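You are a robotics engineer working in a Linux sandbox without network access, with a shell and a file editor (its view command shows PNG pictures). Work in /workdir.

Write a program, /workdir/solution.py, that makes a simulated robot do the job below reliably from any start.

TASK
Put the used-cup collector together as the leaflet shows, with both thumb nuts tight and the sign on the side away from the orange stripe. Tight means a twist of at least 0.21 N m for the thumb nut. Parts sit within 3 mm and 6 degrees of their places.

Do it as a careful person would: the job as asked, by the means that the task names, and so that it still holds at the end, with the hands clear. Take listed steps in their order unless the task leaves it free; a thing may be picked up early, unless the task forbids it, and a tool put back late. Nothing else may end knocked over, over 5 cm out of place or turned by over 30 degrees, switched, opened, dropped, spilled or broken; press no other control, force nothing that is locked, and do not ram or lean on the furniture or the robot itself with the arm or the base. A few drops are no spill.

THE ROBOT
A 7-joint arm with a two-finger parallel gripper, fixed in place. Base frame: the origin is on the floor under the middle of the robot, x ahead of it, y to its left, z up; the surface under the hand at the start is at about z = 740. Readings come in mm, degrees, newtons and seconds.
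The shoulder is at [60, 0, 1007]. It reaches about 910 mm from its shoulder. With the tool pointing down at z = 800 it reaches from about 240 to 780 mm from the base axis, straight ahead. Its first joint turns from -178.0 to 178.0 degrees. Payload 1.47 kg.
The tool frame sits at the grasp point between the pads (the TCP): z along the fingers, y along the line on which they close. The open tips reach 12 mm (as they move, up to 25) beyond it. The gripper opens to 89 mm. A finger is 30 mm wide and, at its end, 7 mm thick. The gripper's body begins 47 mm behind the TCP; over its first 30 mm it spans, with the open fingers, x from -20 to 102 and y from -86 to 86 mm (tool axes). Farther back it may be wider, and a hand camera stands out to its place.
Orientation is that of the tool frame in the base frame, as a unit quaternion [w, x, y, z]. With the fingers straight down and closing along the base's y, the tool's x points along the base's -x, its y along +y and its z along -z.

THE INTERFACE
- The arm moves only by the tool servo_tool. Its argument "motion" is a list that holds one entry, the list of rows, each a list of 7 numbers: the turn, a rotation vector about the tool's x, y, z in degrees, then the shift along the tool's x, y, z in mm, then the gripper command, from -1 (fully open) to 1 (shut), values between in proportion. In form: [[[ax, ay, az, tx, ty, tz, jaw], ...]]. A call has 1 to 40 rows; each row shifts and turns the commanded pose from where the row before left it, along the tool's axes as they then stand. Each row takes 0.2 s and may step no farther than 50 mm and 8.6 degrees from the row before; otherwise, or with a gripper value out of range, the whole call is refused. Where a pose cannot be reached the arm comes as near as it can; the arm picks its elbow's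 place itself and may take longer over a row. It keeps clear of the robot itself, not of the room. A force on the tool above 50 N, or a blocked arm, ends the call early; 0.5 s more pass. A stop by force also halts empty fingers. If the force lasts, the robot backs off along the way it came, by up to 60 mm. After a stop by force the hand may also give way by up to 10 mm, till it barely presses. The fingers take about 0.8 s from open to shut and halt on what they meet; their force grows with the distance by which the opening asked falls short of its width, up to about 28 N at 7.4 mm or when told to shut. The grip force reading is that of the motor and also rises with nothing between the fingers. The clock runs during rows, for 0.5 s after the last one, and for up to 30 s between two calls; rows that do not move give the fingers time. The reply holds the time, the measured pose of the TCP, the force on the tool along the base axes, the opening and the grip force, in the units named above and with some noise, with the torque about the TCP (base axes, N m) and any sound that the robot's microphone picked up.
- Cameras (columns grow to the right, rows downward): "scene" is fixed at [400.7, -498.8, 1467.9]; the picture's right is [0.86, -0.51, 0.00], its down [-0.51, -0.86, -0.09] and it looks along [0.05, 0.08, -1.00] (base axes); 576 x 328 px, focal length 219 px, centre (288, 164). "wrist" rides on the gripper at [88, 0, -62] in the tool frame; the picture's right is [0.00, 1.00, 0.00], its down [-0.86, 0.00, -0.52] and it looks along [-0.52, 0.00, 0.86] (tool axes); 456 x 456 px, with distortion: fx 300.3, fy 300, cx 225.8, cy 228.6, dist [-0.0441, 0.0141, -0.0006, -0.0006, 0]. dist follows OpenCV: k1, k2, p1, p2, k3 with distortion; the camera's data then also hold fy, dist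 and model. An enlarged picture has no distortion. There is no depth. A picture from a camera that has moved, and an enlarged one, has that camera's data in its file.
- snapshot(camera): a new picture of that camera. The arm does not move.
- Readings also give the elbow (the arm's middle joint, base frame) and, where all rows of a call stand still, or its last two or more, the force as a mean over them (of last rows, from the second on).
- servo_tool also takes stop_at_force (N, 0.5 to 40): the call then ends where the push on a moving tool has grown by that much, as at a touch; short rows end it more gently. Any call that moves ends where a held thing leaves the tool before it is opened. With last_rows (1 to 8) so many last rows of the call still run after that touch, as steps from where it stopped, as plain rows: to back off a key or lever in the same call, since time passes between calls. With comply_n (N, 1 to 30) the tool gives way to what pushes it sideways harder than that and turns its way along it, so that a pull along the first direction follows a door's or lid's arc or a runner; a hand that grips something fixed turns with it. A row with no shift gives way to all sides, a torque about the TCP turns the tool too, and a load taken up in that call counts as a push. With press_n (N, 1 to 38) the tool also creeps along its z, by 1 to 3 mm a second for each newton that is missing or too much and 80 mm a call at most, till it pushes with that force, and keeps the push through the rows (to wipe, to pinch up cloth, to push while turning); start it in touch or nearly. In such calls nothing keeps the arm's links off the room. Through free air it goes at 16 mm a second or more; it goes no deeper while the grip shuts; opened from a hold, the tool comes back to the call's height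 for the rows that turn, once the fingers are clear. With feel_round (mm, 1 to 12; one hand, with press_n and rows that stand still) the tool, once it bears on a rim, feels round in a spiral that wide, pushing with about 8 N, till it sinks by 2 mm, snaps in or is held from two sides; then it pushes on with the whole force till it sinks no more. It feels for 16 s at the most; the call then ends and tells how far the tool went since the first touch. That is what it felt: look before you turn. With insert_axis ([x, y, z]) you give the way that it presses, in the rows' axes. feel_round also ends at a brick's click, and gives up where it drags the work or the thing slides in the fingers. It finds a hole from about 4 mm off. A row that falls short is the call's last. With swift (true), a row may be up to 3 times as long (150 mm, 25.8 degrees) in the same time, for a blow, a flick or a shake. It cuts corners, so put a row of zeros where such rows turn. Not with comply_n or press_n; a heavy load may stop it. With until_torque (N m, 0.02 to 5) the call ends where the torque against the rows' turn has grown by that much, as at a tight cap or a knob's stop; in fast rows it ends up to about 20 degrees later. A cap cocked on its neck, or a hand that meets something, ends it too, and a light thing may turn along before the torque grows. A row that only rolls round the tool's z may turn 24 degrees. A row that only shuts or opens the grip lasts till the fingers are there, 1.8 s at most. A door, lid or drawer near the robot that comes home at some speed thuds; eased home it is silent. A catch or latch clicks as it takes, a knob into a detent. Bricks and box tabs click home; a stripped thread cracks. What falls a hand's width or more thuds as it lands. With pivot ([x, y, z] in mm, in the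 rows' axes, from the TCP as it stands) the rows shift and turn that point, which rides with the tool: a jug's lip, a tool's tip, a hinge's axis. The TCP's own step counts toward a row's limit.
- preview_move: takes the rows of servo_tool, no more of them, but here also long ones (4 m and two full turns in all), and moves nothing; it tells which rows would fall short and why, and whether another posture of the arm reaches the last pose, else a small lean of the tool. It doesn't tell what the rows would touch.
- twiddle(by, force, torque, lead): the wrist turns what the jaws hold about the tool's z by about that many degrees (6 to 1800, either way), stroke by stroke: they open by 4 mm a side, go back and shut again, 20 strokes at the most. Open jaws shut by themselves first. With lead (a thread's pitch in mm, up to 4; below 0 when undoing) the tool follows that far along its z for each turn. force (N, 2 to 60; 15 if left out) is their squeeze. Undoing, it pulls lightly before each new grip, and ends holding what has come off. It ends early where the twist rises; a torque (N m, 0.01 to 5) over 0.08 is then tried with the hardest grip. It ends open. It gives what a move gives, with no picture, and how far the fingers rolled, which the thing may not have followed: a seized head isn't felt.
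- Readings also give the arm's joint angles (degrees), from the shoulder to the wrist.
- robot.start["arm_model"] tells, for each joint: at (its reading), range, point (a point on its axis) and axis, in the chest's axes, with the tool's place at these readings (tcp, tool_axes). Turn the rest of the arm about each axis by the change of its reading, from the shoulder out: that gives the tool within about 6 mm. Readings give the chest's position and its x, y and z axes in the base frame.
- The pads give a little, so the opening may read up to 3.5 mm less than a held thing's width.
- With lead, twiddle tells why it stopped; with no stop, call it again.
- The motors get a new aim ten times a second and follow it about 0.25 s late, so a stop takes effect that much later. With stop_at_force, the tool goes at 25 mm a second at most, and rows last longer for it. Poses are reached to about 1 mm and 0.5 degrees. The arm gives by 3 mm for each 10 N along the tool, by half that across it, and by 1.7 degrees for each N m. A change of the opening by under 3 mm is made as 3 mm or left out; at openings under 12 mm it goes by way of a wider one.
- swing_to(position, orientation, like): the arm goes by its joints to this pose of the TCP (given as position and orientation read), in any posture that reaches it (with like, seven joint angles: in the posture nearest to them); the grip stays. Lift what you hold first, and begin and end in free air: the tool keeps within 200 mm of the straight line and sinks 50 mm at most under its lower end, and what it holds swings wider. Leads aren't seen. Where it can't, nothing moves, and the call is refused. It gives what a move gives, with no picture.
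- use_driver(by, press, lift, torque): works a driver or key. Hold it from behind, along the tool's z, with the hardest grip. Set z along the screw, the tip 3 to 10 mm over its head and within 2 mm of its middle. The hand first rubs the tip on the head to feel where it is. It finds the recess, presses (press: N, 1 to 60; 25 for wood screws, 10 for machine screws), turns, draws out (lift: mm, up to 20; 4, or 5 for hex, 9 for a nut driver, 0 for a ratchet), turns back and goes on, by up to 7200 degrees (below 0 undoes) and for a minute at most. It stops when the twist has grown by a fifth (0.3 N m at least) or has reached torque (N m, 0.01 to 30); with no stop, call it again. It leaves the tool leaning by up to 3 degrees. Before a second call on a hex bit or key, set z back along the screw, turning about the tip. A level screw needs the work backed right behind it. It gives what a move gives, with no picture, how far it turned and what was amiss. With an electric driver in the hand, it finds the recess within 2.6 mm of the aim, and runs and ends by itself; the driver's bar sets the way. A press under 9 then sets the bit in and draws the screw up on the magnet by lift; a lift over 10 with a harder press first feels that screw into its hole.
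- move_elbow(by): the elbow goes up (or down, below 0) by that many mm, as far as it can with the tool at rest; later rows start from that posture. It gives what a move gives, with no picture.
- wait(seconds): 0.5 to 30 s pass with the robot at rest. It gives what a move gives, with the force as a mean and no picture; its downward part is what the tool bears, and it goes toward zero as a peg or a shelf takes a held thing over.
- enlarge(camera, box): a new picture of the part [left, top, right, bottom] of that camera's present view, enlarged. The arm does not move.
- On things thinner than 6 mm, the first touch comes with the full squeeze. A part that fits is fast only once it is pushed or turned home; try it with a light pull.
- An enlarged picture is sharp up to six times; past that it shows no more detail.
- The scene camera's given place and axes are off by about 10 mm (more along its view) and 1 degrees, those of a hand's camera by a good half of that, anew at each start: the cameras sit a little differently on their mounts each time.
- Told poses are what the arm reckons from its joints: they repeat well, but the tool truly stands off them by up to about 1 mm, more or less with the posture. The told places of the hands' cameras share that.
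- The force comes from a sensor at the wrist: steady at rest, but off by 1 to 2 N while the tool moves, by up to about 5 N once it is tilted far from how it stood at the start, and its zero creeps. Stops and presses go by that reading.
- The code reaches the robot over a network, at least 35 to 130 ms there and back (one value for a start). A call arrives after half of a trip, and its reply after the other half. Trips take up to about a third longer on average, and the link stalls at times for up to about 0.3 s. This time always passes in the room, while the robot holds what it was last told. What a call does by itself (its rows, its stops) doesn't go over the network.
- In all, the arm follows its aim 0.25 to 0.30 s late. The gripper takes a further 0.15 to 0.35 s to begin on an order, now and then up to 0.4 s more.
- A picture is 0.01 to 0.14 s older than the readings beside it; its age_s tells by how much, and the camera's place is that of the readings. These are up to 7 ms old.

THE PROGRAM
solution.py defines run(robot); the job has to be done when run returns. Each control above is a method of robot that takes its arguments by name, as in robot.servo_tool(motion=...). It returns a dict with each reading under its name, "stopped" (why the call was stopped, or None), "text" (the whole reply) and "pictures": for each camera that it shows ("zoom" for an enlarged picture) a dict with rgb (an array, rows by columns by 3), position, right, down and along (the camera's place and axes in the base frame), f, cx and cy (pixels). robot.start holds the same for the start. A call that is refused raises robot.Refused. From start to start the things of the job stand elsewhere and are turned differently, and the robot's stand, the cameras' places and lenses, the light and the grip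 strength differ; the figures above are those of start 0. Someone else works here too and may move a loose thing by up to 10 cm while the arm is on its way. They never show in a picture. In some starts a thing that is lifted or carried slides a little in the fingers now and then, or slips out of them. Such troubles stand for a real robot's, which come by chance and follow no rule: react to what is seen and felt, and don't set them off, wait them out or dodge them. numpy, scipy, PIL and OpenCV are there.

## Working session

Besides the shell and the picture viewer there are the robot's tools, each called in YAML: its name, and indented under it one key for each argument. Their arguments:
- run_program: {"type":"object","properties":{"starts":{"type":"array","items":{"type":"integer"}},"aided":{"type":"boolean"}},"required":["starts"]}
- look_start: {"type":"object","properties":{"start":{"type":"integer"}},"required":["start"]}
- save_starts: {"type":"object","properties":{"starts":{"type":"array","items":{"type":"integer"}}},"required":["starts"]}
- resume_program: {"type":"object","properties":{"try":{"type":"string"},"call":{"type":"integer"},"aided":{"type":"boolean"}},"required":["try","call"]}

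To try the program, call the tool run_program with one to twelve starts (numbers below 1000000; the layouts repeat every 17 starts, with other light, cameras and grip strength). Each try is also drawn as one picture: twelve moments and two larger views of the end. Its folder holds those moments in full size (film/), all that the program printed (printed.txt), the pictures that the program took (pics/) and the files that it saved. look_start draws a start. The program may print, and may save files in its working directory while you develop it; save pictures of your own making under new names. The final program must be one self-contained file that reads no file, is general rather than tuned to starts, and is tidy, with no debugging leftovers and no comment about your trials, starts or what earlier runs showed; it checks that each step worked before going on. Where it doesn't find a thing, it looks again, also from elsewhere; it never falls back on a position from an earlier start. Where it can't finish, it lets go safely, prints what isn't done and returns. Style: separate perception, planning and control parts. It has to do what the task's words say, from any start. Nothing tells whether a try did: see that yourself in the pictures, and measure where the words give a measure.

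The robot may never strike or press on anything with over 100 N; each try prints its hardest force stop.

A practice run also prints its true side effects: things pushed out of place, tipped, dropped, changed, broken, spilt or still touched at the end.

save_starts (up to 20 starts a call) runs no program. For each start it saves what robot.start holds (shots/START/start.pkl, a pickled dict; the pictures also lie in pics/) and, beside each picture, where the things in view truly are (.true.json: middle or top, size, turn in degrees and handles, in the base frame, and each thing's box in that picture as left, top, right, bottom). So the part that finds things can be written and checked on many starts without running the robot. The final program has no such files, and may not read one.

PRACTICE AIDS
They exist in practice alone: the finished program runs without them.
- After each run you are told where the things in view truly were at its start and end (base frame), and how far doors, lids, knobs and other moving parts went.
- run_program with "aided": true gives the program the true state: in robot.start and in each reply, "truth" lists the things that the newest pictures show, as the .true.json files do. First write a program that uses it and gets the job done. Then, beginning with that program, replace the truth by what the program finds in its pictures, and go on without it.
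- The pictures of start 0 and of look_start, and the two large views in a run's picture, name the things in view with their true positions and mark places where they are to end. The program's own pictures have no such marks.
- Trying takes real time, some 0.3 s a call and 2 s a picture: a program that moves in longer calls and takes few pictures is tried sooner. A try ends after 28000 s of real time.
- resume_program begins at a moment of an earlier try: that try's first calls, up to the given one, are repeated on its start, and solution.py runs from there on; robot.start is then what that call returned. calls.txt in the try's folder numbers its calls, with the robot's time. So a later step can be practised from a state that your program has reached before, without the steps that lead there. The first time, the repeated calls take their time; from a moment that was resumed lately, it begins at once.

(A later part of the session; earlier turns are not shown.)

run_program:
  starts: [128,129,130,131,132,133,134,135]

```text
start 128: the program ran to its end; ended at 5463 s after 1983 calls; force stops 0; side effects: none; picture: runs/037_start128/film.png
truly, at the start (base frame, mm): drain bottle middle [236.0, -576.0, 800.0], turned -133.0 degrees; top plate middle [377.0, -226.0, 757.0], turned -133.0 degrees; cup tube middle [598.0, -6.0, 805.0], turned -134.0 degrees; cup tube middle [726.0, -193.0, 805.0], turned 65.0 degrees; drain funnel middle [327.0, -670.0, 775.0], turned -44.0 degrees; strainer middle [215.0, -424.0, 752.0], turned -149.0 degrees; cup sign middle [128.0, -531.0, 795.0], turned -135.0 degrees; thumb nut middle [162.0, -323.0, 747.0], turned -36.0 degrees; thumb nut middle [134.0, -399.0, 747.0], turned -50.0 degrees; cup collector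 base middle [431.0, -361.0, 824.0], turned -135.0 degrees; cup collector leaflet middle [561.0, -491.0, 973.0], turned -135.0 degrees
truly, at the end (base frame, mm): drain bottle middle [431.0, -361.0, 814.0], turned 129.0 degrees; top plate middle [431.0, -361.0, 895.0], turned -135.0 degrees; cup tube middle [490.0, -302.0, 819.0], turned -164.0 degrees; cup tube middle [373.0, -419.0, 819.0], turned -70.0 degrees; drain funnel middle [316.0, -358.0, 760.0], turned 136.0 degrees; strainer middle [216.0, -426.0, 752.0], turned -149.0 degrees; cup sign middle [128.0, -531.0, 795.0], turned -135.0 degrees; thumb nut middle [535.0, -257.0, 898.0], turned 47.0 degrees; thumb nut middle [327.0, -465.0, 897.0], turned -85.0 degrees; cup collector leaflet middle [561.0, -491.0, 973.0], turned -135.0 degrees; cup collector base middle [431.0, -361.0, 824.0], turned -135.0 degrees
truly, parts that move: brown tea-break box left lid wing turns from 90 (shut) to 0 (open) degrees: 0 at the start, 0 to 0 on the way, 0 at the end; brown tea-break box left inner wall turns from 90 (shut) to 0 (open) degrees: 0 at the start, 0 to 0 on the way, 0 at the end
EMU drain bottle [ -78. -206.   42.]
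Trying again: emulated.
Trying again: the thumb nut is not where it was.
EMU drain funnel [-78. -60. 167.]
Trying again: emulated.
Trying again: there is no way to take the drain funnel.
Trying again: there is no way to take the drain funnel.
Trying again: there is no way to take the drain funnel.
Trying again: there is no way to take the drain funnel.
Trying again: there is no way to take the drain funnel.
Stopped: there is no way to take the drain funnel. Not done: the funnel, the strainer, the sign.
real 6246 s, cpu 2561 s

start 129: the program ran to its end; ended at 936 s after 327 calls; force stops 0; side effects: none; picture: runs/037_start129/film.png
truly, at the start (base frame, mm): drain bottle middle [253.0, -534.0, 800.0], turned -41.0 degrees; top plate middle [315.0, -244.0, 761.0], turned -135.0 degrees; cup tube middle [637.0, -29.0, 805.0], turned 29.0 degrees; cup tube middle [711.0, -210.0, 805.0], turned 84.0 degrees; drain funnel middle [376.0, -721.0, 775.0], turned 153.0 degrees; strainer middle [209.0, -455.0, 752.0], turned -147.0 degrees; cup sign middle [128.0, -531.0, 795.0], turned -135.0 degrees; thumb nut middle [128.0, -436.0, 747.0], turned -124.0 degrees; thumb nut middle [61.0, -496.0, 747.0], turned 128.0 degrees; green tea pack middle [-35.0, -615.0, 749.0], turned -131.0 degrees; brown tea-break box left inner wall middle [-208.0, -621.0, 741.0], turned to 0.0 degrees (shut 90.0, open 0.0); brown tea-break box left wall top middle [-232.0, -645.0, 741.0], turned to 0.0 degrees (shut 90.0, open 0.0)
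truly, at the end (base frame, mm): drain bottle middle [360.0, -312.0, 767.0], turned 132.0 degrees; top plate middle [314.0, -244.0, 761.0], turned -135.0 degrees; cup tube middle [637.0, -29.0, 805.0], turned 29.0 degrees; cup tube middle [711.0, -210.0, 805.0], turned 84.0 degrees; drain funnel middle [376.0, -721.0, 775.0], turned 153.0 degrees; strainer middle [209.0, -455.0, 752.0], turned -147.0 degrees; cup sign middle [128.0, -531.0, 795.0], turned -135.0 degrees; thumb nut middle [128.0, -436.0, 747.0], turned -124.0 degrees; thumb nut middle [61.0, -496.0, 747.0], turned 128.0 degrees; cup collector leaflet middle [561.0, -491.0, 973.0], turned -135.0 degrees; cup collector base middle [431.0, -361.0, 824.0], turned -135.0 degrees
truly, parts that move: brown tea-break box left inner wall turns from 90 (shut) to 0 (open) degrees: 0 at the start, 0 to 0 on the way, 0 at the end; brown tea-break box left wall top turns from 90 (shut) to 0 (open) degrees: 0 at the start, 0 to 0 on the way, 0 at the end
EMU drain bottle [-4. -5. 42.]
Trying again: emulated.
Trying again: the arm was stopped on its way (the held thing left the tool; the commanded pose is now the measured one).
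Trying again: there is no way to take the drain bottle.
Trying again: there is no way to take the drain bottle.
Trying again: there is no way to take the drain bottle.
Trying again: there is no way to take the drain bottle.
Stopped: there is no way to take the drain bottle. Not done: the drain bottle, the cup tubes, the top plate, the thumb nuts, the funnel, the strainer, the sign.
real 1677 s, cpu 614 s

start 130: the program ran to its end; ended at 1090 s after 498 calls; force stops 0; side effects: none; picture: runs/037_start130/film.png
truly, at the start (base frame, mm): drain bottle middle [212.0, -519.0, 800.0], turned -139.0 degrees; top plate middle [243.0, -244.0, 761.0], turned -132.0 degrees; cup tube middle [437.0, -82.0, 805.0], turned 145.0 degrees; cup tube middle [645.0, -130.0, 805.0], turned 137.0 degrees; drain funnel middle [116.0, -561.0, 775.0], turned -32.0 degrees; strainer middle [181.0, -674.0, 752.0], turned -154.0 degrees; cup sign middle [57.0, -531.0, 795.0], turned -135.0 degrees; thumb nut middle [162.0, -481.0, 747.0], turned 57.0 degrees; thumb nut middle [28.0, -500.0, 747.0], turned -95.0 degrees; green tea pack middle [-106.0, -615.0, 749.0], turned -131.0 degrees; cup collector base middle [361.0, -361.0, 824.0], turned -135.0 degrees; cup collector leaflet middle [490.0, -491.0, 973.0], turned -135.0 degrees
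truly, at the end (base frame, mm): drain bottle middle [360.0, -361.0, 814.0], turned -180.0 degrees; top plate middle [360.0, -361.0, 895.0], turned -135.0 degrees; cup tube middle [302.0, -418.0, 819.0], turned 40.0 degrees; cup tube middle [419.0, -303.0, 819.0], turned -118.0 degrees; drain funnel middle [116.0, -561.0, 775.0], turned -32.0 degrees; strainer middle [181.0, -674.0, 752.0], turned -154.0 degrees; cup sign middle [57.0, -531.0, 795.0], turned -135.0 degrees; thumb nut middle [263.0, -537.0, 747.0], turned 29.0 degrees; thumb nut middle [28.0, -500.0, 747.0], turned -95.0 degrees; cup collector leaflet middle [490.0, -491.0, 973.0], turned -135.0 degrees; cup collector base middle [361.0, -361.0, 824.0], turned -135.0 degrees
truly, parts that move: brown tea-break box left inner wall turns from 90 (shut) to 0 (open) degrees: 0 at the start, 0 to 0 on the way, 0 at the end
EMU drain bottle [ -80. -199.   51.]
Trying again: emulated.
EMU thumb nut [   2. -202.  158.]
Trying again: emulated.
Trying again: there is no way to take the thumb nut.
Trying again: there is no way to take the thumb nut.
Trying again: there is no way to take the thumb nut.
Trying again: there is no way to take the thumb nut.
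Trying again: there is no way to take the thumb nut.
Stopped: there is no way to take the thumb nut. Not done: the thumb nuts, the funnel, the strainer, the sign.
real 1643 s, cpu 504 s

start 131: the program ran to its end; ended at 2642 s after 1291 calls; force stops 0; side effects: none; picture: runs/037_start131/film.png
truly, at the start (base frame, mm): drain bottle middle [495.0, -273.0, 800.0], turned -6.0 degrees; top plate middle [269.0, -12.0, 760.0], turned -91.0 degrees; cup tube middle [351.0, 252.0, 805.0], turned 170.0 degrees; cup tube middle [498.0, 317.0, 805.0], turned 59.0 degrees; drain funnel middle [454.0, -332.0, 760.0], turned 110.0 degrees; strainer middle [345.0, -241.0, 752.0], turned -108.0 degrees; cup sign middle [367.0, -385.0, 795.0], turned -90.0 degrees; thumb nut middle [246.0, -379.0, 747.0], turned 42.0 degrees; thumb nut middle [585.0, -378.0, 747.0], turned 82.0 degrees; cup collector leaflet middle [644.0, -50.0, 973.0], turned -90.0 degrees; cup collector base middle [460.0, -50.0, 824.0], turned -90.0 degrees
truly, at the end (base frame, mm): drain bottle middle [460.0, -50.0, 814.0], turned -34.0 degrees; top plate middle [461.0, -50.0, 895.0], turned -90.0 degrees; cup tube middle [460.0, -132.0, 819.0], turned -176.0 degrees; cup tube middle [460.0, 32.0, 819.0], turned -180.0 degrees; drain funnel middle [454.0, -128.0, 786.0], turned 45.0 degrees; strainer middle [345.0, -241.0, 752.0], turned -108.0 degrees; cup sign middle [367.0, -385.0, 795.0], turned -90.0 degrees; thumb nut middle [460.0, 97.0, 897.0], turned -17.0 degrees; thumb nut middle [460.0, -197.0, 897.0], turned 154.0 degrees; cup collector leaflet middle [644.0, -50.0, 973.0], turned -90.0 degrees; cup collector base middle [460.0, -50.0, 824.0], turned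 -90.0 degrees
truly, parts that move: brown tea-break box left inner wall turns from 90 (shut) to 0 (open) degrees: 0 at the start, 0 to 0 on the way, 0 at the end
EMU drain bottle [  -2. -209.   93.]
Trying again: emulated.
EMU cup tube [-73. 103.  52.]
Trying again: emulated.
EMU thumb nut [   2. -210.  166.]
Trying again: emulated.
EMU drain funnel [-49. -59. 176.]
Trying again: emulated.
Trying again: the arm was stopped on its way (stopped in row 3: the held thing left the tool; the commanded pose is now the measured one).
Trying again: the drain funnel is nowhere to be seen.
Trying again: the drain funnel is nowhere to be seen.
Trying again: the drain funnel is nowhere to be seen.
Trying again: the drain funnel is nowhere to be seen.
Stopped: the drain funnel is nowhere to be seen. Not done: the funnel, the strainer, the sign.
real 3092 s, cpu 633 s

start 132: the program ran to its end; ended at 1575 s after 718 calls; force stops 0; side effects: none; picture: runs/037_start132/film.png
truly, at the start (base frame, mm): drain bottle middle [244.0, -627.0, 800.0], turned 120.0 degrees; top plate middle [279.0, -350.0, 761.0], turned -135.0 degrees; cup tube middle [571.0, -87.0, 805.0], turned 170.0 degrees; cup tube middle [600.0, -268.0, 805.0], turned 100.0 degrees; drain funnel middle [256.0, -765.0, 775.0], turned -28.0 degrees; strainer middle [178.0, -574.0, 752.0], turned -104.0 degrees; cup sign middle [93.0, -637.0, 795.0], turned -135.0 degrees; thumb nut middle [97.0, -486.0, 747.0], turned 118.0 degrees; thumb nut middle [149.0, -664.0, 747.0], turned -146.0 degrees
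truly, at the end (base frame, mm): drain bottle middle [396.0, -467.0, 814.0], turned 90.0 degrees; top plate middle [395.0, -467.0, 895.0], turned -135.0 degrees; cup tube middle [454.0, -409.0, 819.0], turned -10.0 degrees; cup tube middle [338.0, -524.0, 819.0], turned -110.0 degrees; drain funnel middle [396.0, -467.0, 903.0], turned -166.0 degrees; strainer middle [396.0, -467.0, 939.0], turned 50.0 degrees; cup sign middle [426.0, -498.0, 945.0], turned 45.0 degrees; thumb nut middle [499.0, -362.0, 897.0], turned 168.0 degrees; thumb nut middle [292.0, -570.0, 897.0], turned -93.0 degrees; cup collector leaflet middle [524.0, -596.0, 973.0], turned -136.0 degrees; cup collector base middle [396.0, -466.0, 824.0], turned -135.0 degrees
truly, parts that move: brown tea-break box left inner wall turns from 90 (shut) to 0 (open) degrees: 0 at the start, 0 to 0 on the way, 0 at the end
EMU drain bottle [ -60. -212.   59.]
Trying again: emulated.
EMU drain funnel [-23.  -1. 185.]
Trying again: emulated.
EMU strainer [-60.  -0. 217.]
Trying again: emulated.
The collector is put together.
real 2100 s, cpu 403 s

start 133: the program ran to its end; ended at 596 s after 355 calls; force stops 0; side effects: none; picture: runs/037_start133/film.png
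truly, at the start (base frame, mm): drain bottle middle [222.0, -612.0, 800.0], turned -27.0 degrees; top plate middle [279.0, -350.0, 761.0], turned -135.0 degrees; cup tube middle [509.0, -143.0, 805.0], turned 15.0 degrees; cup tube middle [676.0, -342.0, 805.0], turned -135.0 degrees; drain funnel middle [208.0, -743.0, 775.0], turned -75.0 degrees; strainer middle [163.0, -566.0, 752.0], turned -135.0 degrees; cup sign middle [93.0, -637.0, 795.0], turned -135.0 degrees; thumb nut middle [108.0, -473.0, 747.0], turned 138.0 degrees; thumb nut middle [63.0, -594.0, 747.0], turned -72.0 degrees
truly, at the end (base frame, mm): drain bottle middle [396.0, -468.0, 814.0], turned -98.0 degrees; top plate middle [396.0, -467.0, 895.0], turned -135.0 degrees; cup tube middle [454.0, -408.0, 819.0], turned 45.0 degrees; cup tube middle [338.0, -524.0, 819.0], turned 0.0 degrees; drain funnel middle [208.0, -743.0, 775.0], turned -75.0 degrees; strainer middle [163.0, -566.0, 752.0], turned -135.0 degrees; cup sign middle [93.0, -637.0, 795.0], turned -135.0 degrees; thumb nut middle [111.0, -660.0, 747.0], turned 178.0 degrees; thumb nut middle [63.0, -594.0, 747.0], turned -72.0 degrees; cup collector leaflet middle [531.0, -591.0, 973.0], turned -135.0 degrees; cup collector base middle [396.0, -467.0, 824.0], turned -135.0 degrees
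truly, parts that move: brown tea-break box left inner wall turns from 90 (shut) to 0 (open) degrees: 0 at the start, 0 to 0 on the way, 0 at the end; brown tea-break box left wall top turns from 90 (shut) to 0 (open) degrees: 0 at the start, 0 to 0 on the way, 0 at the end; brown tea-break box left back ear turns from 90 (shut) to 0 (open) degrees: 0 at the start, 0 to 0 on the way, 0 at the end; brown tea-break box left lid wing turns from 90 (shut) to 0 (open) degrees: 0 at the start, 0 to 0 on the way, 0 at the end; brown tea-break box left outer wall turns from 90 (shut) to 0 (open) degrees: -0 at the start, -0 to -0 on the way, -0 at the end
EMU drain bottle [-70. -70.  60.]
Trying again: emulated.
EMU thumb nut [ -23. -171.  185.]
Trying again: emulated.
Trying again: the thumb nut is not in the fingers as it was.
Trying again: the thumb nut is not in the fingers as it was.
Trying again: the thumb nut is not in the fingers as it was.
Trying again: the thumb nut is not in the fingers as it was.
Trying again: the thumb nut is not in the fingers as it was.
Stopped: the thumb nut is not in the fingers as it was. Not done: the thumb nuts, the funnel, the strainer, the sign.
real 1030 s, cpu 249 s

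start 134: the program ran to its end; ended at 1778 s after 798 calls; force stops 0; side effects: none; picture: runs/037_start134/film.png
truly, at the start (base frame, mm): drain bottle middle [128.0, -605.0, 800.0], turned -10.0 degrees; top plate middle [216.0, -357.0, 761.0], turned -139.0 degrees; cup tube middle [430.0, -205.0, 805.0], turned 5.0 degrees; cup tube middle [600.0, -300.0, 805.0], turned 131.0 degrees; drain funnel middle [179.0, -715.0, 775.0], turned 48.0 degrees; strainer middle [70.0, -670.0, 752.0], turned 166.0 degrees; cup sign middle [22.0, -637.0, 795.0], turned -135.0 degrees; thumb nut middle [48.0, -568.0, 747.0], turned -94.0 degrees; thumb nut middle [-12.0, -545.0, 747.0], turned -129.0 degrees; cup collector leaflet middle [455.0, -597.0, 973.0], turned -135.0 degrees; cup collector base middle [325.0, -467.0, 824.0], turned -135.0 degrees; tap bonnet middle [636.0, -113.0, 763.0], turned -135.0 degrees
truly, at the end (base frame, mm): top plate middle [325.0, -467.0, 895.0], turned -135.0 degrees; cup tube middle [267.0, -524.0, 819.0], turned 133.0 degrees; cup tube middle [383.0, -409.0, 819.0], turned 124.0 degrees; drain funnel middle [325.0, -467.0, 903.0], turned 157.0 degrees; strainer middle [325.0, -468.0, 939.0], turned -133.0 degrees; cup sign middle [356.0, -498.0, 945.0], turned -135.0 degrees; thumb nut middle [221.0, -571.0, 897.0], turned -138.0 degrees; thumb nut middle [429.0, -362.0, 898.0], turned 144.0 degrees; cup collector leaflet middle [455.0, -597.0, 973.0], turned -135.0 degrees; cup collector base middle [325.0, -467.0, 824.0], turned -135.0 degrees
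truly, parts that move: brown tea-break box left inner wall turns from 90 (shut) to 0 (open) degrees: 0 at the start, 0 to 0 on the way, 0 at the end
EMU drain bottle [ -65. -185.   41.]
Trying again: emulated.
EMU cup tube [-94. -29.  57.]
Trying again: emulated.
EMU cup tube [-71. 183.  44.]
Trying again: emulated.
Trying again: the thumb nut is not where it was.
EMU drain funnel [-116. -100.  119.]
Trying again: emulated.
EMU strainer [ -97. -218.   53.]
Trying again: emulated.
EMU sign [ 45.  -0. 188.]
Trying again: emulated.
The collector is put together.
real 2377 s, cpu 473 s

start 135: the program ran to its end; ended at 1617 s after 684 calls; force stops 0; side effects: cc nut1 on the floor; picture: runs/037_start135/film.png
truly, at the start (base frame, mm): drain bottle middle [233.0, -586.0, 800.0], turned -26.0 degrees; top plate middle [315.0, -315.0, 761.0], turned -135.0 degrees; cup tube middle [557.0, -57.0, 805.0], turned 65.0 degrees; cup tube middle [588.0, -217.0, 805.0], turned 42.0 degrees; drain funnel middle [51.0, -597.0, 775.0], turned -177.0 degrees; strainer middle [233.0, -704.0, 752.0], turned 123.0 degrees; cup sign middle [128.0, -602.0, 795.0], turned -135.0 degrees; thumb nut middle [151.0, -514.0, 747.0], turned -141.0 degrees; thumb nut middle [112.0, -454.0, 747.0], turned -17.0 degrees; green tea pack middle [-36.0, -686.0, 749.0], turned -131.0 degrees
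truly, at the end (base frame, mm): drain bottle middle [430.0, -432.0, 814.0], turned 4.0 degrees; top plate middle [431.0, -432.0, 895.0], turned -135.0 degrees; cup tube middle [489.0, -374.0, 819.0], turned -42.0 degrees; cup tube middle [373.0, -489.0, 819.0], turned 163.0 degrees; drain funnel middle [51.0, -597.0, 775.0], turned -177.0 degrees; strainer middle [233.0, -704.0, 752.0], turned 123.0 degrees; cup sign middle [128.0, -602.0, 795.0], turned -135.0 degrees; thumb nut middle [327.0, -535.0, 905.0], turned 115.0 degrees; cup collector leaflet middle [564.0, -554.0, 973.0], turned -135.0 degrees; cup collector base middle [431.0, -431.0, 824.0], turned -135.0 degrees
truly, parts that move: brown tea-break box left inner wall turns from 90 (shut) to 0 (open) degrees: 0 at the start, 0 to 0 on the way, 0 at the end
EMU cup tube [-141.  256.   44.]
Trying again: emulated.
EMU thumb nut [-101.  114.  172.]
Trying again: emulated.
Trying again: there is no way to take the thumb nut.
Trying again: there is no way to take the thumb nut.
Trying again: there is no way to take the thumb nut.
Trying again: there is no way to take the thumb nut.
Trying again: there is no way to take the thumb nut.
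Stopped: there is no way to take the thumb nut. Not done: the thumb nuts, the funnel, the strainer, the sign.
real 2239 s, cpu 783 s
```

```bash
cd /workdir/dev; wc -l src/*.py; cat build.sh; cat x.py; ls /workdir/runs | tail -30
```

```text
    96 src/a_geometry.py
   229 src/b_shapes.py
    85 src/c_parts.py
   483 src/d_perception.py
    55 src/e_kinematics.py
   378 src/f_planning.py
    93 src/g_control.py
   586 src/h_job.py
  2005 total
#!/bin/bash
cd /workdir/dev; cat src/*.py $@ dbg.py > ../solution.py; python -m py_compile ../solution.py && wc -l ../solution.py


import os, zlib
_travel = Bench.travel
_rng = np.random.default_rng(zlib.crc32(os.getcwd().encode()))
_todo = {}
def _dropping(self, goal):
    th = self.held
    if not th: return _travel(self, goal)
    if id(th) not in _todo: _todo[id(th)] = _rng.random() < DROP.get(th.part.name, 0)
    task = self.arm.aim, self.arm.joints, goal, self.riding()
    route = _todo[id(th)] and self.planner.low_route(*task, th.part, self.hold)
    if not route: return _travel(self, goal)
    _todo[id(th)] = False
    q = [self.arm.joints] + route[1]; u = _rng.uniform(FROM, 1) * (len(q) - 1); k = int(u)
    for p in q[1:k + 1] + [q[k] + (u - k) * (q[k + 1] - q[k])]: self.swing(p)
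    at = self.arm.tool @ self.hold
    print('EMU', th.part.name, apply(inverse(self.base.at) @ at, th.part.middle * [1, 1, 0]).round())
    self.arm.set_fingers(min(self.arm.opening + 12, 88)); self.arm.rest(1); self.arm.set_fingers(0)
    raise Trouble('emulated')
Bench.travel = _dropping
FROM = .2
DROP = {'drain bottle': .5, 'cup tube': .3, 'top plate': 0, 'thumb nut': .5, 'drain funnel': 1, 'strainer': 1, 'sign': .7}
032_start113
032_start114
033_start111
034_start114
035_start111
035_start112
035_start113
035_start115
035_start116
035_start117
035_start118
035_start119
036_start112
036_start113
036_start120
036_start121
036_start122
036_start123
036_start124
036_start125
036_start126
036_start127
037_start128
037_start129
037_start130
037_start131
037_start132
037_start133
037_start134
037_start135
```

```bash
cd /workdir/dev; cat src/h_job.py
```

```text
# ============================================================================
# The job
# ============================================================================

class Bench:
    """The robot at its table: it moves about freely and keeps track of where things are."""
    ABOVE = (180, 31)  # (facing, lean) at which the hand camera looks straight down
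    ALL_SIDES = (ABOVE, (270, 10), (90, 10), (0, 5))
    LOW_SIDES = (ABOVE, (270, -5), (90, -5))

    def __init__(self, robot):
        self.kinematics = Kinematics(robot.start)
        self.arm = Arm(robot, self.kinematics)
        self.camera = Camera(robot.start["pictures"]["wrist"], self.kinematics.tool)
        self.scene = self.planner = self.base = None
        self.held = self.grip = self.hold = None  # the thing in the fingers, its grip, its pose in the tool frame

    # ---- moving and looking ----

    def riding(self):
        """Points on everything that moves with the tool."""
        points = hand_points(self.arm.opening)
        return np.vstack([points, apply(self.hold, self.held.part.skin)]) if self.held else points

    def swing(self, joints):
        if not self.arm.swing(joints):
            raise Trouble(f"the arm was stopped on its way ({self.arm.stopped})")

    def move(self, goal, step=25.):
        if not self.arm.move(goal, step):
            raise Trouble(f"the arm was stopped on its way ({self.arm.stopped})")

    def travel(self, goal):
        task = self.arm.aim, self.arm.joints, goal, self.riding()
        route = self.held and self.planner.low_route(*task, self.held.part, self.hold) or self.planner.route(*task)
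        if route is None:
            raise Trouble("there is no free way for the arm")
        if not np.allclose(route[0], self.arm.aim):
            self.move(route[0])
        for joints in route[1]:
            self.swing(joints)
        self.move(goal)

    def look(self, points=None):
        """A picture of these points, or of all that the hand camera sees."""
        self.arm.rest()
        whole = [0, 0, self.camera.width, self.camera.width]
        box = whole if points is None else self.camera.box_around(self.arm.tool, points)
        return View(self.camera, self.arm.picture(box), self.arm.tool[:3, 3], self.arm.opening)

    def look_from(self, target, distance, sides, points=None, blockers=()):
        """Pictures of the target from about these sides (facing on the site, lean), as far as the arm gets there."""
        views = []
        for facing, lean in sides:
            facing += heading(self.scene.site[:3, 0])
            tool = self.planner.viewpoint(target, distance, facing, lean, self.riding(), blockers)
            if tool is not None:
                self.travel(tool)
                views.append(self.look(points))
        return views

    def others(self, thing):
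        """All things but this one, with the held thing where it is now."""
        if self.held:
            self.held.at = self.arm.tool @ self.hold
        return [other for other in self.scene.things + [self.held] if other and other is not thing]

    # ---- finding things ----

    def find_base(self):
        """Sweeps the table with the camera till the base is seen; sets up the scene around it."""
        foot = self.kinematics.shoulder * [1, 1, 0]
        self.move(shifted(self.arm.aim, max(TABLE + 370 - self.arm.aim[2, 3], 0) * Z))
        first = heading(self.arm.tool[:3, 3] - foot)
        for radius, aside in itertools.product((430, 520), (0, -25, 25, -50, 50, -80, 80)):
            bearing = first + aside
            joints = self.kinematics.solve(hand(foot + turn(Z, bearing) @ [radius, 0, TABLE + 370], bearing + 180, 31))
            if joints is None:
                continue
            self.swing(joints)
            view = self.look()
            places = grid(pose([*view.pose[:2, 3], TABLE]), (-340, 340), (-340, 340), 8)
            for guess in candidates([view], BASE, ways_to_lie(BASE, np.eye(4)), places, 8, 1, 2):
                sighting = measure([view], BASE, guess, slack(8, 4, .7, 3))
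                if sighting.edges > .6 and sighting.in_view > .4:
                    site = levelled(sighting.at)
                    if site[:3, 0] @ (site[:3, 3] - foot) < 0:
                        site = site @ HALF_TURN
                    self.camera.set_balance(view, apply(sighting.at, BASE.flecks))
                    self.scene = Scene(site, self.kinematics.shoulder)
                    self.planner = Planner(self.kinematics, self.scene, self.camera)
                    self.base = Thing(BASE, site)
                    self.scene.things.append(self.base)
                    return self.look()
        raise Trouble("the base is nowhere to be seen")

    def survey(self):
        """Looks over the table, sets the camera right by the base, and finds all parts."""
        views = [self.find_base()]
        site = self.scene.site
        self.scene.unseen = [(Bulk((560, 900), (0, 140), (10, 0)), site)]
        for x, y, distance, side in ((-20, 290, 420, self.ABOVE), (-20, 30, 380, (270, 0)), (-20, 0, 380, self.ABOVE),
                                     (-20, -280, 400, self.ABOVE), (110, -320, 380, self.ABOVE),
                                     (-30, -260, 420, (270, 5)), (0, -30, 380, (90, 0)), (-40, 260, 420, (90, 5))):
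            views += self.look_from(apply(site, (x, y, 20)), distance, [side])
        for spread in slack(9, 5, .7, 2), slack(3, 3, .7, 1):
            sightings = [(view, measure([view], BASE, self.base.at, spread)) for view in views]
            good = [(view, sighting.at) for view, sighting in sightings if sighting.edges > .5 and sighting.in_view > .7]
            if len(good) < 3:
                raise Trouble("the base does not show well enough to set the camera by it")
            self.base.at = calibrate(self.camera, good, levelled(self.base.at))
        note("calibration", len(good), twist_of(self.camera.mount), twist_of(self.base.at))
        self.scene.place_fittings(levelled(self.base.at))
        self.search_table(views)
        self.scene.unseen = []
        note("things", len(views), [(t.part.name, twist_of(inverse(self.base.at) @ t.at).round().tolist()) for t in self.scene.things])

    def take_stock(self, views):
        """Notes the missing parts that these pictures show; True if none is missing any more."""
        for part, count in KIT.items():
            missing = count - len(self.scene.of(part))
            for at in find(views, part, self.scene.open_table(6), 6, self.scene.things, missing) if missing else ():
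                self.scene.things.append(Thing(part, at))
        return all(len(self.scene.of(part)) == count for part, count in KIT.items())

    def search_table(self, views):
        """Adds pictures from all over the table to these, till every part is found."""
        for side in self.ALL_SIDES[:3]:
            if len(views) > 5 and self.take_stock(views):
                return
            for x, y in (120, 320), (-100, 300), (-140, 0), (-100, -300), (140, -320):
                views += self.look_from(apply(self.scene.site, (x, y, 20)), 360, [side])
        self.take_stock(views)

    def find_stripe(self):
        """Turns the base's frame so that its x points away from the orange stripe."""
        front, plain = apply(self.base.at, [(-58, y, z) for y in (-70, 70) for z in (-10, 30)]), 0
        for facing in 50, -50, 25, -25:
            for view in self.look_from(front.mean(0), 330, [(facing, -20)], front):
                orange, in_view = stripe_share(view, self.base.at)
                note("stripe", orange, in_view, view=view)
                if in_view > .5 and orange > .5:
                    return
                plain += in_view > .5
        if plain < 2:
            raise Trouble("the front of the base does not show")
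        self.base.at = self.base.at @ HALF_TURN

    def check_collector(self):
        """Sees that the base stands where it stood, following it if not, and that what was fitted is still on it."""
        built = self.scene.built()
        whole, rest = joined(built), [thing for thing in self.scene.things if thing not in built]
        middle, views = apply(self.base.at, 60 * Z), []
        for sides in self.ALL_SIDES[:1], self.ALL_SIDES[1:]:
            views += self.look_from(middle, 400, sides)
            guesses = [self.base.at]
            if len(views) > 1:
                ways = [pose(self.base.at[2, 3] * Z, self.base.at[:3, :3] @ turn(Z, a)) for a in range(-32, 33, 4)]
                guesses += candidates(views, whole, ways, grid(pose(middle * [1, 1, 0]), (-120, 121), (-120, 121), 6), 6, 2)
            best = max((measure(views, whole, guess, slack(4, .1, .02, 2), rest) for guess in guesses if views),
                       key=lambda sighting: sighting.merit, default=None)
            if best: note("collector", best, whole, twist_of(inverse(self.base.at) @ best.at), view=views[-1])
            if best and best.merit > (.55 if len(views) == 1 else .4):
                break
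        else:
            raise Trouble("the base is nowhere to be seen")
        if not same_pose(BASE, best.at, self.base.at, 1.2, .5):
            self.scene.shift_built(best.at @ inverse(self.base.at))
        for thing in () if any(thing.part is PLATE for thing in built) else built[1:]:
            sighting = measure(views, thing.part, thing.at, slack(1, 1, 1, 1), self.others(thing))
            note("still there", sighting, thing.part)
            if sighting.edges < .35 and sighting.in_view > .3:
                thing.loose = thing.doubtful = True
                raise Setback(f"the {thing.part.name} has left its place")

    def locate(self, thing):
        """Measures a loose thing from above, and searches for it and its neighbours if they are not as they were."""
        near = [other for other in self.scene.things if other.loose and other is not thing
                and np.linalg.norm(other.middle - thing.middle) < 170]
        for view in [] if thing.doubtful else self.look_from(thing.middle, 250 + .4 * thing.part.size, [self.ABOVE]):
            for other in [thing] + near:
                spread = slack(4, 3, 3, 3) if other.part is PLATE else slack(4, 1.5, 2, 5)
                sighting = measure([view], other.part, other.at, spread, self.others(other))
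                if other is thing: note("locate", sighting, other.part, view=view)
                if other is not thing:
                    other.doubtful = sighting.merit < .3 and sighting.in_view > .7
                elif sighting.merit > (.5 if thing.part.size > 100 else .6) and (thing.upright or thing.part is SIGN):
                    thing.at = right_way_round([view], thing.part, sighting.at)
                else:
                    thing.doubtful = True
        if thing.doubtful:
            places = sorted(grid(self.scene.site, (-130, 131), (-360, 361), 240),
                            key=lambda place: np.linalg.norm(place - thing.middle))
            if not any(self.search(thing, place) for place in [thing.middle] + places):
                raise Trouble(f"the {thing.part.name} is nowhere to be seen")
        for other in near:
            if other.doubtful:
                self.search(other, other.middle)

    def search(self, thing, place):
        """Looks for a thing that has been moved or has fallen, around this place; True if it is found."""
        centre, others = np.r_[place[:2], TABLE + 70], [other for other in self.others(thing) if not other.doubtful]
        region = centre + list(itertools.product((-170, 170), (-170, 170), (-70, 60)))
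        views = self.look_from(centre, 400, self.ALL_SIDES, region)
        guesses = find_fallen(views, thing, centre, 150, 6, others, [thing.at])
        for view in views: note("search", *[x for g in guesses[:3] for x in (g, thing.part)], view=view)
        best = None
        for guess in guesses[:4]:
            if guess.merit > (.85 * best.merit if best else .25):
                middle = apply(guess.at, thing.part.middle)
                around = middle + (thing.part.size / 2 + 15) * np.r_[np.eye(3), -np.eye(3)]
                views = self.look_from(middle, 200 + .5 * thing.part.size, self.LOW_SIDES, around, others)
                for sighting in find_fallen(views, thing, middle, 12, 3, others, [guess.at])[:1]:
                    for view in views: note("examined", sighting, thing.part, view=view)
                    if sighting.merit > (best.merit if best else .45):
                        best = sighting
        if best:
            thing.at, thing.doubtful = best.at, False
        return best is not None


class Assembly(Bench):
    """Builds the collector step by step."""
    TRIES = 7
    TWIST, LEAST_TWIST = .3, .25  # N m: what the nuts are tightened with, and the least that passes

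    def keep_trying(self, step):
        """Repeats a step, clearing up after each trouble, till it goes through."""
        for attempt in range(self.TRIES):
            try:
                if attempt:
                    self.recover()
                return step()
            except Trouble as trouble:
                note("TROUBLE", str(trouble))
                if attempt == self.TRIES - 1:
                    raise
                print(f"Trying again: {trouble}.")

    # ---- picking up ----

    def pick(self, thing, grip, hold, spin):
        """Takes the thing with this grasp, and lifts it."""
        arm, part, thing.at = self.arm, thing.part, thing.at @ spin
        thing.tried.append(thing.at @ hold)
        arm.set_fingers(grip.opening)
        standoff = tip_reach(grip.opening) + 10 - apply(inverse(hold), part.skin)[:, 2].min()
        self.travel(self.planner.way_out(thing.at @ hold, int(np.clip(standoff, 20, 70)), self.riding()))
        view = self.look(thing.skin)
        flat = part is not PLATE and settled(part, thing.at, self.base.at[2, 3]) is not None
        spread = slack(2.5, .15, .3, 1.5) if flat else slack(2.5, 2, 1.5, 1.5)
        if part is SIGN and thing.upright:
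            spread[4] = 2.5  # it may lean in its holder
        sighting = measure([view], part, thing.at, spread, self.others(thing), levelled(thing.at, thing.at[2, 3]))
        note("before grasp", sighting, part, twist_of(hold), view=view)
        if sighting.in_view > .3:
            if sighting.merit < .3:
                thing.doubtful = True
                raise Trouble(f"the {part.name} is not where it was")
            thing.at = sighting.at
        tool, clear = thing.at @ hold, arm.aim
        self.move(backed(tool, (inverse(clear) @ tool)[2, 3]))
        if not arm.feel(tool, 4):
            note("met", twist_of(inverse(tool) @ arm.tool), arm.force, arm.torque, arm.opening, arm.stopped, view=self.look())
            short = (inverse(arm.tool) @ tool)[2, 3]
            if short > max(.85 * grip.bite, 2):
                self.move(clear)
                raise Trouble(f"the fingers met something on the way to the {part.name}")
            self.move(backed(tool, short + tip_reach(grip.width) - tip_reach(grip.opening)))
< truncated lines 270-292 >
...5]
        best, guess = None, view.tool @ self.hold
        if part is SIGN and self.grip.corner is None:
            spreads, guess = [[0, .4, 0, .25, 0, .4]], sign_by_its_ends(view, guess, pads)
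        for spread in spreads:
            if best is None or best.edges < .7:
                sighting = measure([view], part, guess, np.array(spread), self.others(self.held), pads)
                if best is None or sighting.edges > best.edges + .1:
                    best = sighting
        note("in hand", best, part, twist_of(inverse(pads) @ best.at @ inverse(view.tool @ self.hold) @ pads), self.arm.opening, self.arm.force, view=view)
        if self.arm.opening < 1 or best.merit < .2:
            raise Trouble(f"the {part.name} is not in the fingers as it was")
        self.hold = inverse(view.tool) @ best.at
        return view

    # ---- putting down ----

    def carrying_to(self, at):
        """The tool pose that brings the held thing to `at`, with as little turning as its shape allows."""
        now = self.arm.aim @ self.hold
        at = max((at @ spin for spin in spins(self.held.part)), key=lambda p: np.sum(p[:3, :3] * now[:3, :3]))
        if not self.held.part.symmetry:
            at = pose(at[:3, 3], turn_between(now[:3, 2], at[:3, 2]) @ now[:3, :3])
        return at @ inverse(self.hold)

    def bring_over(self, at, height):
        """Carries the held thing to this height above the pose `at`."""
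        hold = inverse(self.hold)
        spin = self.planner.stance(self.held.part, shifted(at, 2 * Z), self.grip, hold, margin=.3)[1]
        if spin is None:
            raise Trouble(f"the {self.held.part.name} cannot be put there as it is held")
        self.travel(shifted(at @ spin @ hold, height * Z))

    def lower(self, target, depth):
        """Lowers the held thing into a seat that is this deep; True if it went all the way down."""
        def standing_off():
            return apply(self.arm.tool @ self.hold - target, self.held.part.middle)[2]

        self.move(self.carrying_to(shifted(target, max(standing_off(), depth + 6) * Z)), 5)
        self.arm.feel(self.carrying_to(shifted(target, -3 * Z)), 5)
        note("lowered", twist_of(inverse(target) @ self.arm.tool @ self.hold), self.arm.stopped, self.arm.force, self.arm.torque)
        if depth and standing_off() > 2 and self.arm.opening > 1:
            self.arm.search_hole(-Z, 4, 8)
            note("searched", twist_of(inverse(target) @ self.arm.tool @ self.hold), self.arm.stopped)
        if self.arm.opening < 1:
            raise Trouble(f"the {self.held.part.name} has left the fingers")
        return standing_off() < 2

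    def insert(self, carrier, seat, depth):
        """Brings the held thing over its seat on the carrier and lowers it in; returns where the seat was seen."""
        part = self.held.part
        self.bring_over(carrier.at @ seat, depth + 18)
        for _ in range(3):
            view = self.check_hold(apply(carrier.at @ seat, 1.3 * part.skin[part.skin[:, 2] < depth]))
            sighting = measure([view], carrier.part, carrier.at, slack(1.2, .3, .1, .2), self.others(carrier))
            note("carrier", sighting, carrier.part, twist_of(inverse(carrier.at) @ sighting.at), view=view)
            shows = sighting.edges > .5 and sighting.in_view > .15
            if not shows:
                whole = measure([view], joined(self.scene.built()), self.base.at, slack(1.2, .3, .1, .2), [self.held])
                note("whole", whole, BASE)
                if whole.edges < .25 and whole.in_view > .1:
                    raise Trouble("the collector is not where it was")
            target = (sighting.at if shows else carrier.at) @ seat
            if self.lower(target, depth):
                return target
            self.move(self.carrying_to(shifted(target, (depth + 18) * Z)), 10)
        raise Trouble(f"the {part.name} does not go in")

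    def let_go(self):
        """Opens the fingers and draws them back."""
        self.held.at = self.arm.tool @ self.hold
        self.arm.set_fingers(self.grip.opening)
        self.scene.things.append(self.held)
        self.held = None
        self.move(self.planner.way_out(self.arm.aim, 70, self.riding()), 10)

    def set_down(self, at):
        """Puts the held thing on the table, or back into its holder."""
        depth = HOLDER_DEPTH if self.held.part is SIGN and at[2, 2] > .97 else 0
        self.bring_over(at, depth + 25)
        self.check_hold()
        self.lower(at, depth)
        self.held.doubtful = True
        self.let_go()

    def recover(self):
        """Gets the hand empty after a trouble."""
        self.arm.rest()
        if self.held and self.arm.opening < 1:
            note("dropped", self.held.part, apply(inverse(self.base.at), self.arm.tool[:3, 3]), view=self.look())
            thing, self.held = self.held, None
            thing.at = shifted(thing.source, (self.arm.tool @ self.hold - thing.source)[:3, 3] * [1, 1, 0])
            thing.doubtful, thing.tried = True, []
            self.scene.things.append(thing)
            self.move(self.planner.way_out(self.arm.aim, 70, self.riding()), 10)
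            self.arm.set_fingers(Arm.WIDEST)
        if self.held:
            self.set_down(self.held.source)

    # ---- the steps ----

    def fit(self, part, carrier, seat, depth):
        """Finds a loose part and puts it at its seat on the carrier, into which it goes by `depth`."""
        def attempt():
            if sum(thing.part in KIT for thing in self.scene.things) < sum(KIT.values()):
                self.search_table([])
            self.check_collector()
            place = carrier.at @ seat
            loose = [thing for thing in self.scene.of(part) if thing.loose]
            if not loose:
                raise Trouble(f"the {part.name} is nowhere to be seen")
            thing = min(loose, key=lambda other: np.linalg.norm(other.middle - place[:3, 3]))
            thing.seat = place
            self.locate(thing)
            if not seated(part, thing.at, place):
                self.take(thing)
                place = self.insert(carrier, seat, depth)
                self.let_go()
                view = self.look(thing.skin)
                sighting = measure([view], part, place, slack(1.5, 1.5, 1.5, 1.5), self.others(thing))
                note("fitted", sighting, part, twist_of(inverse(place) @ sighting.at), view=view)
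                if sighting.merit < .25 or not seated(part, sighting.at, place):
                    raise Trouble(f"the {part.name} does not seem to sit in its place")
                thing.at = sighting.at
            thing.at, thing.loose = thing.at if part is PLATE else place, False
            note("done", part)
            return thing

        fitted = [thing for thing in self.scene.of(part)
                  if not thing.loose and np.linalg.norm((thing.at - carrier.at @ seat)[:2, 3]) < 10]
        return fitted[0] if fitted else self.keep_trying(attempt)

    def take(self, thing):
        """Picks a thing up so that it can go to its seat.

        One that lies awkwardly is first set down another way, or pushed into the open.
        """
        for _ in range(6):
            resting = None if thing.part is PLATE else settled(thing.part, thing.at, self.base.at[2, 3])
            thing.at = thing.at if resting is None else resting
            if grasp := self.planner.grasp(thing, thing.seat):
                return self.pick(thing, *grasp)
            if stopover := self.planner.stopover(thing):
                note("stopover", thing.part, twist_of(inverse(self.base.at) @ stopover[0]))
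                self.pick(thing, *stopover[1])
                self.set_down(stopover[0])
                thing.tried = []
            elif push := self.planner.nudge(thing):
                self.push(thing, *push)
            else:
                break
            self.locate(thing)
        thing.doubtful = True
        raise Trouble(f"there is no way to take the {thing.part.name}")

    def push(self, thing, first, last):
        """Pushes a thing along gently with the shut fingers."""
        way = (last - first)[:3, 3]
        thing.tried.append(first)
        self.arm.set_fingers(0)
        self.travel(shifted(first, 50 * Z))
        thing.doubtful = True
        if self.arm.feel(first, 3):
            self.arm.feel(last, 5)
            thing.at = shifted(thing.at, (self.arm.tool - first)[:3, 3])
            self.move(shifted(self.arm.aim, -3 * unit(way)), 3)
        note("pushed", thing.part, way, (self.arm.tool - first)[:3, 3], self.arm.stopped, view=self.look())
        self.move(shifted(self.arm.aim, 50 * Z), 10)
        self.arm.set_fingers(Arm.WIDEST)

    def straddle(self, thing):
        """Puts the open fingers round a fitted thing, as straight from above as may be."""
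        grip = thing.part.grips[0]
        for hold, _ in self.planner.holds(thing.part, grip):
            spin = self.planner.stance(thing.part, thing.at, grip, hold, [thing], margin=.3)[1]
            if spin is not None:
                self.arm.set_fingers(grip.opening)
                self.travel(backed(thing.at @ spin @ hold, 40))
                return self.move(thing.at @ spin @ hold, 10)
        raise Trouble(f"the {thing.part.name} is out of reach")

    @staticmethod
    def gap_under(nut):
        return THREAD + (nut.at - nut.seat)[2, 3]

    def turn_nut(self, nut, turns, **options):
        """Turns a nut on its post and measures where that leaves it; returns why the turning stopped, if it did."""
        self.straddle(nut)
        self.arm.twiddle(360 * turns, lead=PITCH * np.sign(turns), **options)
        stopped = self.arm.stopped or ""
        view = self.look(nut.middle + 1.5 * (nut.skin - nut.middle))
        expected = shifted(nut.at, -min(turns * PITCH, self.gap_under(nut)) * Z)
        sighting = measure([view], NUT, expected, slack(.1, 3, .1, .1))
        nut.at = shifted(nut.at, (sighting.at - nut.at)[2, 3] * Z)
        note("turned", sighting, NUT, turns, stopped, "gap", self.gap_under(nut), view=view)
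        self.move(backed(self.arm.aim, 40))
        return stopped

    def run_down(self, nut):
        """Turns a nut down its thread till it nearly meets the plate; bearing on it alone, it would lever it up."""
        while (gap := self.gap_under(nut)) > 1.7:
            self.turn_nut(nut, min((gap - 1) / PITCH, 2.5))
            if self.gap_under(nut) > gap - .1:
                self.turn_nut(nut, -.5)
                raise Trouble("a thumb nut does not run down its thread")

    def tighten(self, nut):
        stopped = self.turn_nut(nut, 2.5, torque=self.TWIST)
        told = re.search(r"about ([\d.]+) N m", stopped)
        if "torque asked for" not in stopped and not (told and float(told[1]) >= self.LEAST_TWIST):
            raise Trouble("a thumb nut has not taken the full twist")
        if self.gap_under(nut) > 2.3:
            self.turn_nut(nut, -1)
            raise Trouble("a thumb nut is fast but not down on the plate")

    def stand_straight(self, sign):
        """The sign has play in its slot: while it leans, one finger eases it just past upright."""
        self.straddle(sign)
        around, across, grip = self.arm.aim, sign.at[:3, 0], SIGN.grips[0]
        touch, past, pushed = (grip.opening - grip.width) / 2, dict.fromkeys(SIDES, 1.2), None
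        for _ in range(9):
            view = self.look(sign.skin)
            sighting = measure([view], SIGN, sign.at, np.array([.5, 1, .5, .5, 3, .5]), self.others(sign), sign.at)
            lean = 90 - angle_between(sighting.at[:3, 2], across)
            note("straight", sighting, SIGN, lean, past, view=view)
            if abs(lean) < 2.3:
                break
            way = -1 if lean > 0 else 1
            if pushed:
                past[pushed] += .35 if way == pushed else -.5  # it fell back, or went over
            self.move(shifted(around, (touch - 7) * way * across), 3)
            self.move(shifted(around, (touch + past[way]) * way * across), .7)
            self.move(around, 3)
            self.arm.rest(2)
            pushed = way
        self.move(backed(self.arm.aim, 50), 10)

    def fit_nuts(self):
        height = PLATE_FOOT + PLATE_TOP + THREAD
        first, second = [self.fit(NUT, self.base, pose((0, side * POST_Y, height)), POST_TOP - height) for side in SIDES]
        for action, nut in ((self.run_down, second), (self.run_down, first), (self.tighten, first),
                            (self.tighten, second), (self.tighten, first)):
            self.keep_trying(lambda: action(nut))

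    def fit_sign(self):
        sign = self.fit(SIGN, self.scene.of(PLATE)[0], pose((SLOT_X, 0, PLATE_TOP)), SLOT_TOP - PLATE_TOP)
        self.keep_trying(lambda: self.stand_straight(sign))

    def steps(self):
        """The leaflet's steps in their order, as (name, action)."""
        def one(part):
            return self.scene.of(part)[0]

        return [
            ("finding the parts", lambda: self.keep_trying(self.survey)),
            ("finding the stripe", lambda: self.keep_trying(self.find_stripe)),
            ("the drain bottle", lambda: self.fit(BOTTLE, self.base, pose((0, 0, DECK)), 8)),
            ("the cup tubes", lambda: [self.fit(TUBE, self.base, pose((0, side * SPIGOT_Y, DECK)), 12) for side in SIDES]),
            ("the top plate", lambda: self.fit(PLATE, self.base, pose((0, 0, PLATE_FOOT)), POST_TOP - PLATE_FOOT)),
            ("the thumb nuts", self.fit_nuts),
            ("the funnel", lambda: self.fit(FUNNEL, one(PLATE), pose((0, 0, COLLAR_TOP - SPOUT)), SPOUT)),
            ("the strainer", lambda: self.fit(STRAINER, one(FUNNEL), pose((0, 0, LEDGE)), 70 - LEDGE)),
            ("the sign", self.fit_sign)]

    def withdraw(self):
        """Puts down whatever is still held, and takes the hand clear of everything."""
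        try:
            self.recover()
        except Trouble:
            if self.held:
                self.arm.feel(shifted(self.arm.aim, (TABLE - self.arm.aim[2, 3]) * Z), 4)
                self.let_go()
        if self.scene:
            self.look_from(apply(self.scene.site, (-60, 0, 100)), 380, [self.ABOVE])


def run(robot):
    job = Assembly(robot)
    steps, done, setbacks = job.steps(), 0, 0
    while done < len(steps):
        try:
            steps[done][1]()
            done += 1
        except (Setback, Trouble, robot.Refused) as trouble:
            if not isinstance(trouble, Setback) or setbacks == job.TRIES:
                print(f"Stopped: {trouble}. Not done: {', '.join(name for name, _ in steps[done:])}.")
                break
            print(f"Going back: {trouble}.")
            done, setbacks = 2, setbacks + 1
    else:
        print("The collector is put together.")
    try:
        job.withdraw()
    except (Trouble, robot.Refused) as trouble:
        print(f"The hand could not be taken clear: {trouble}.")
```

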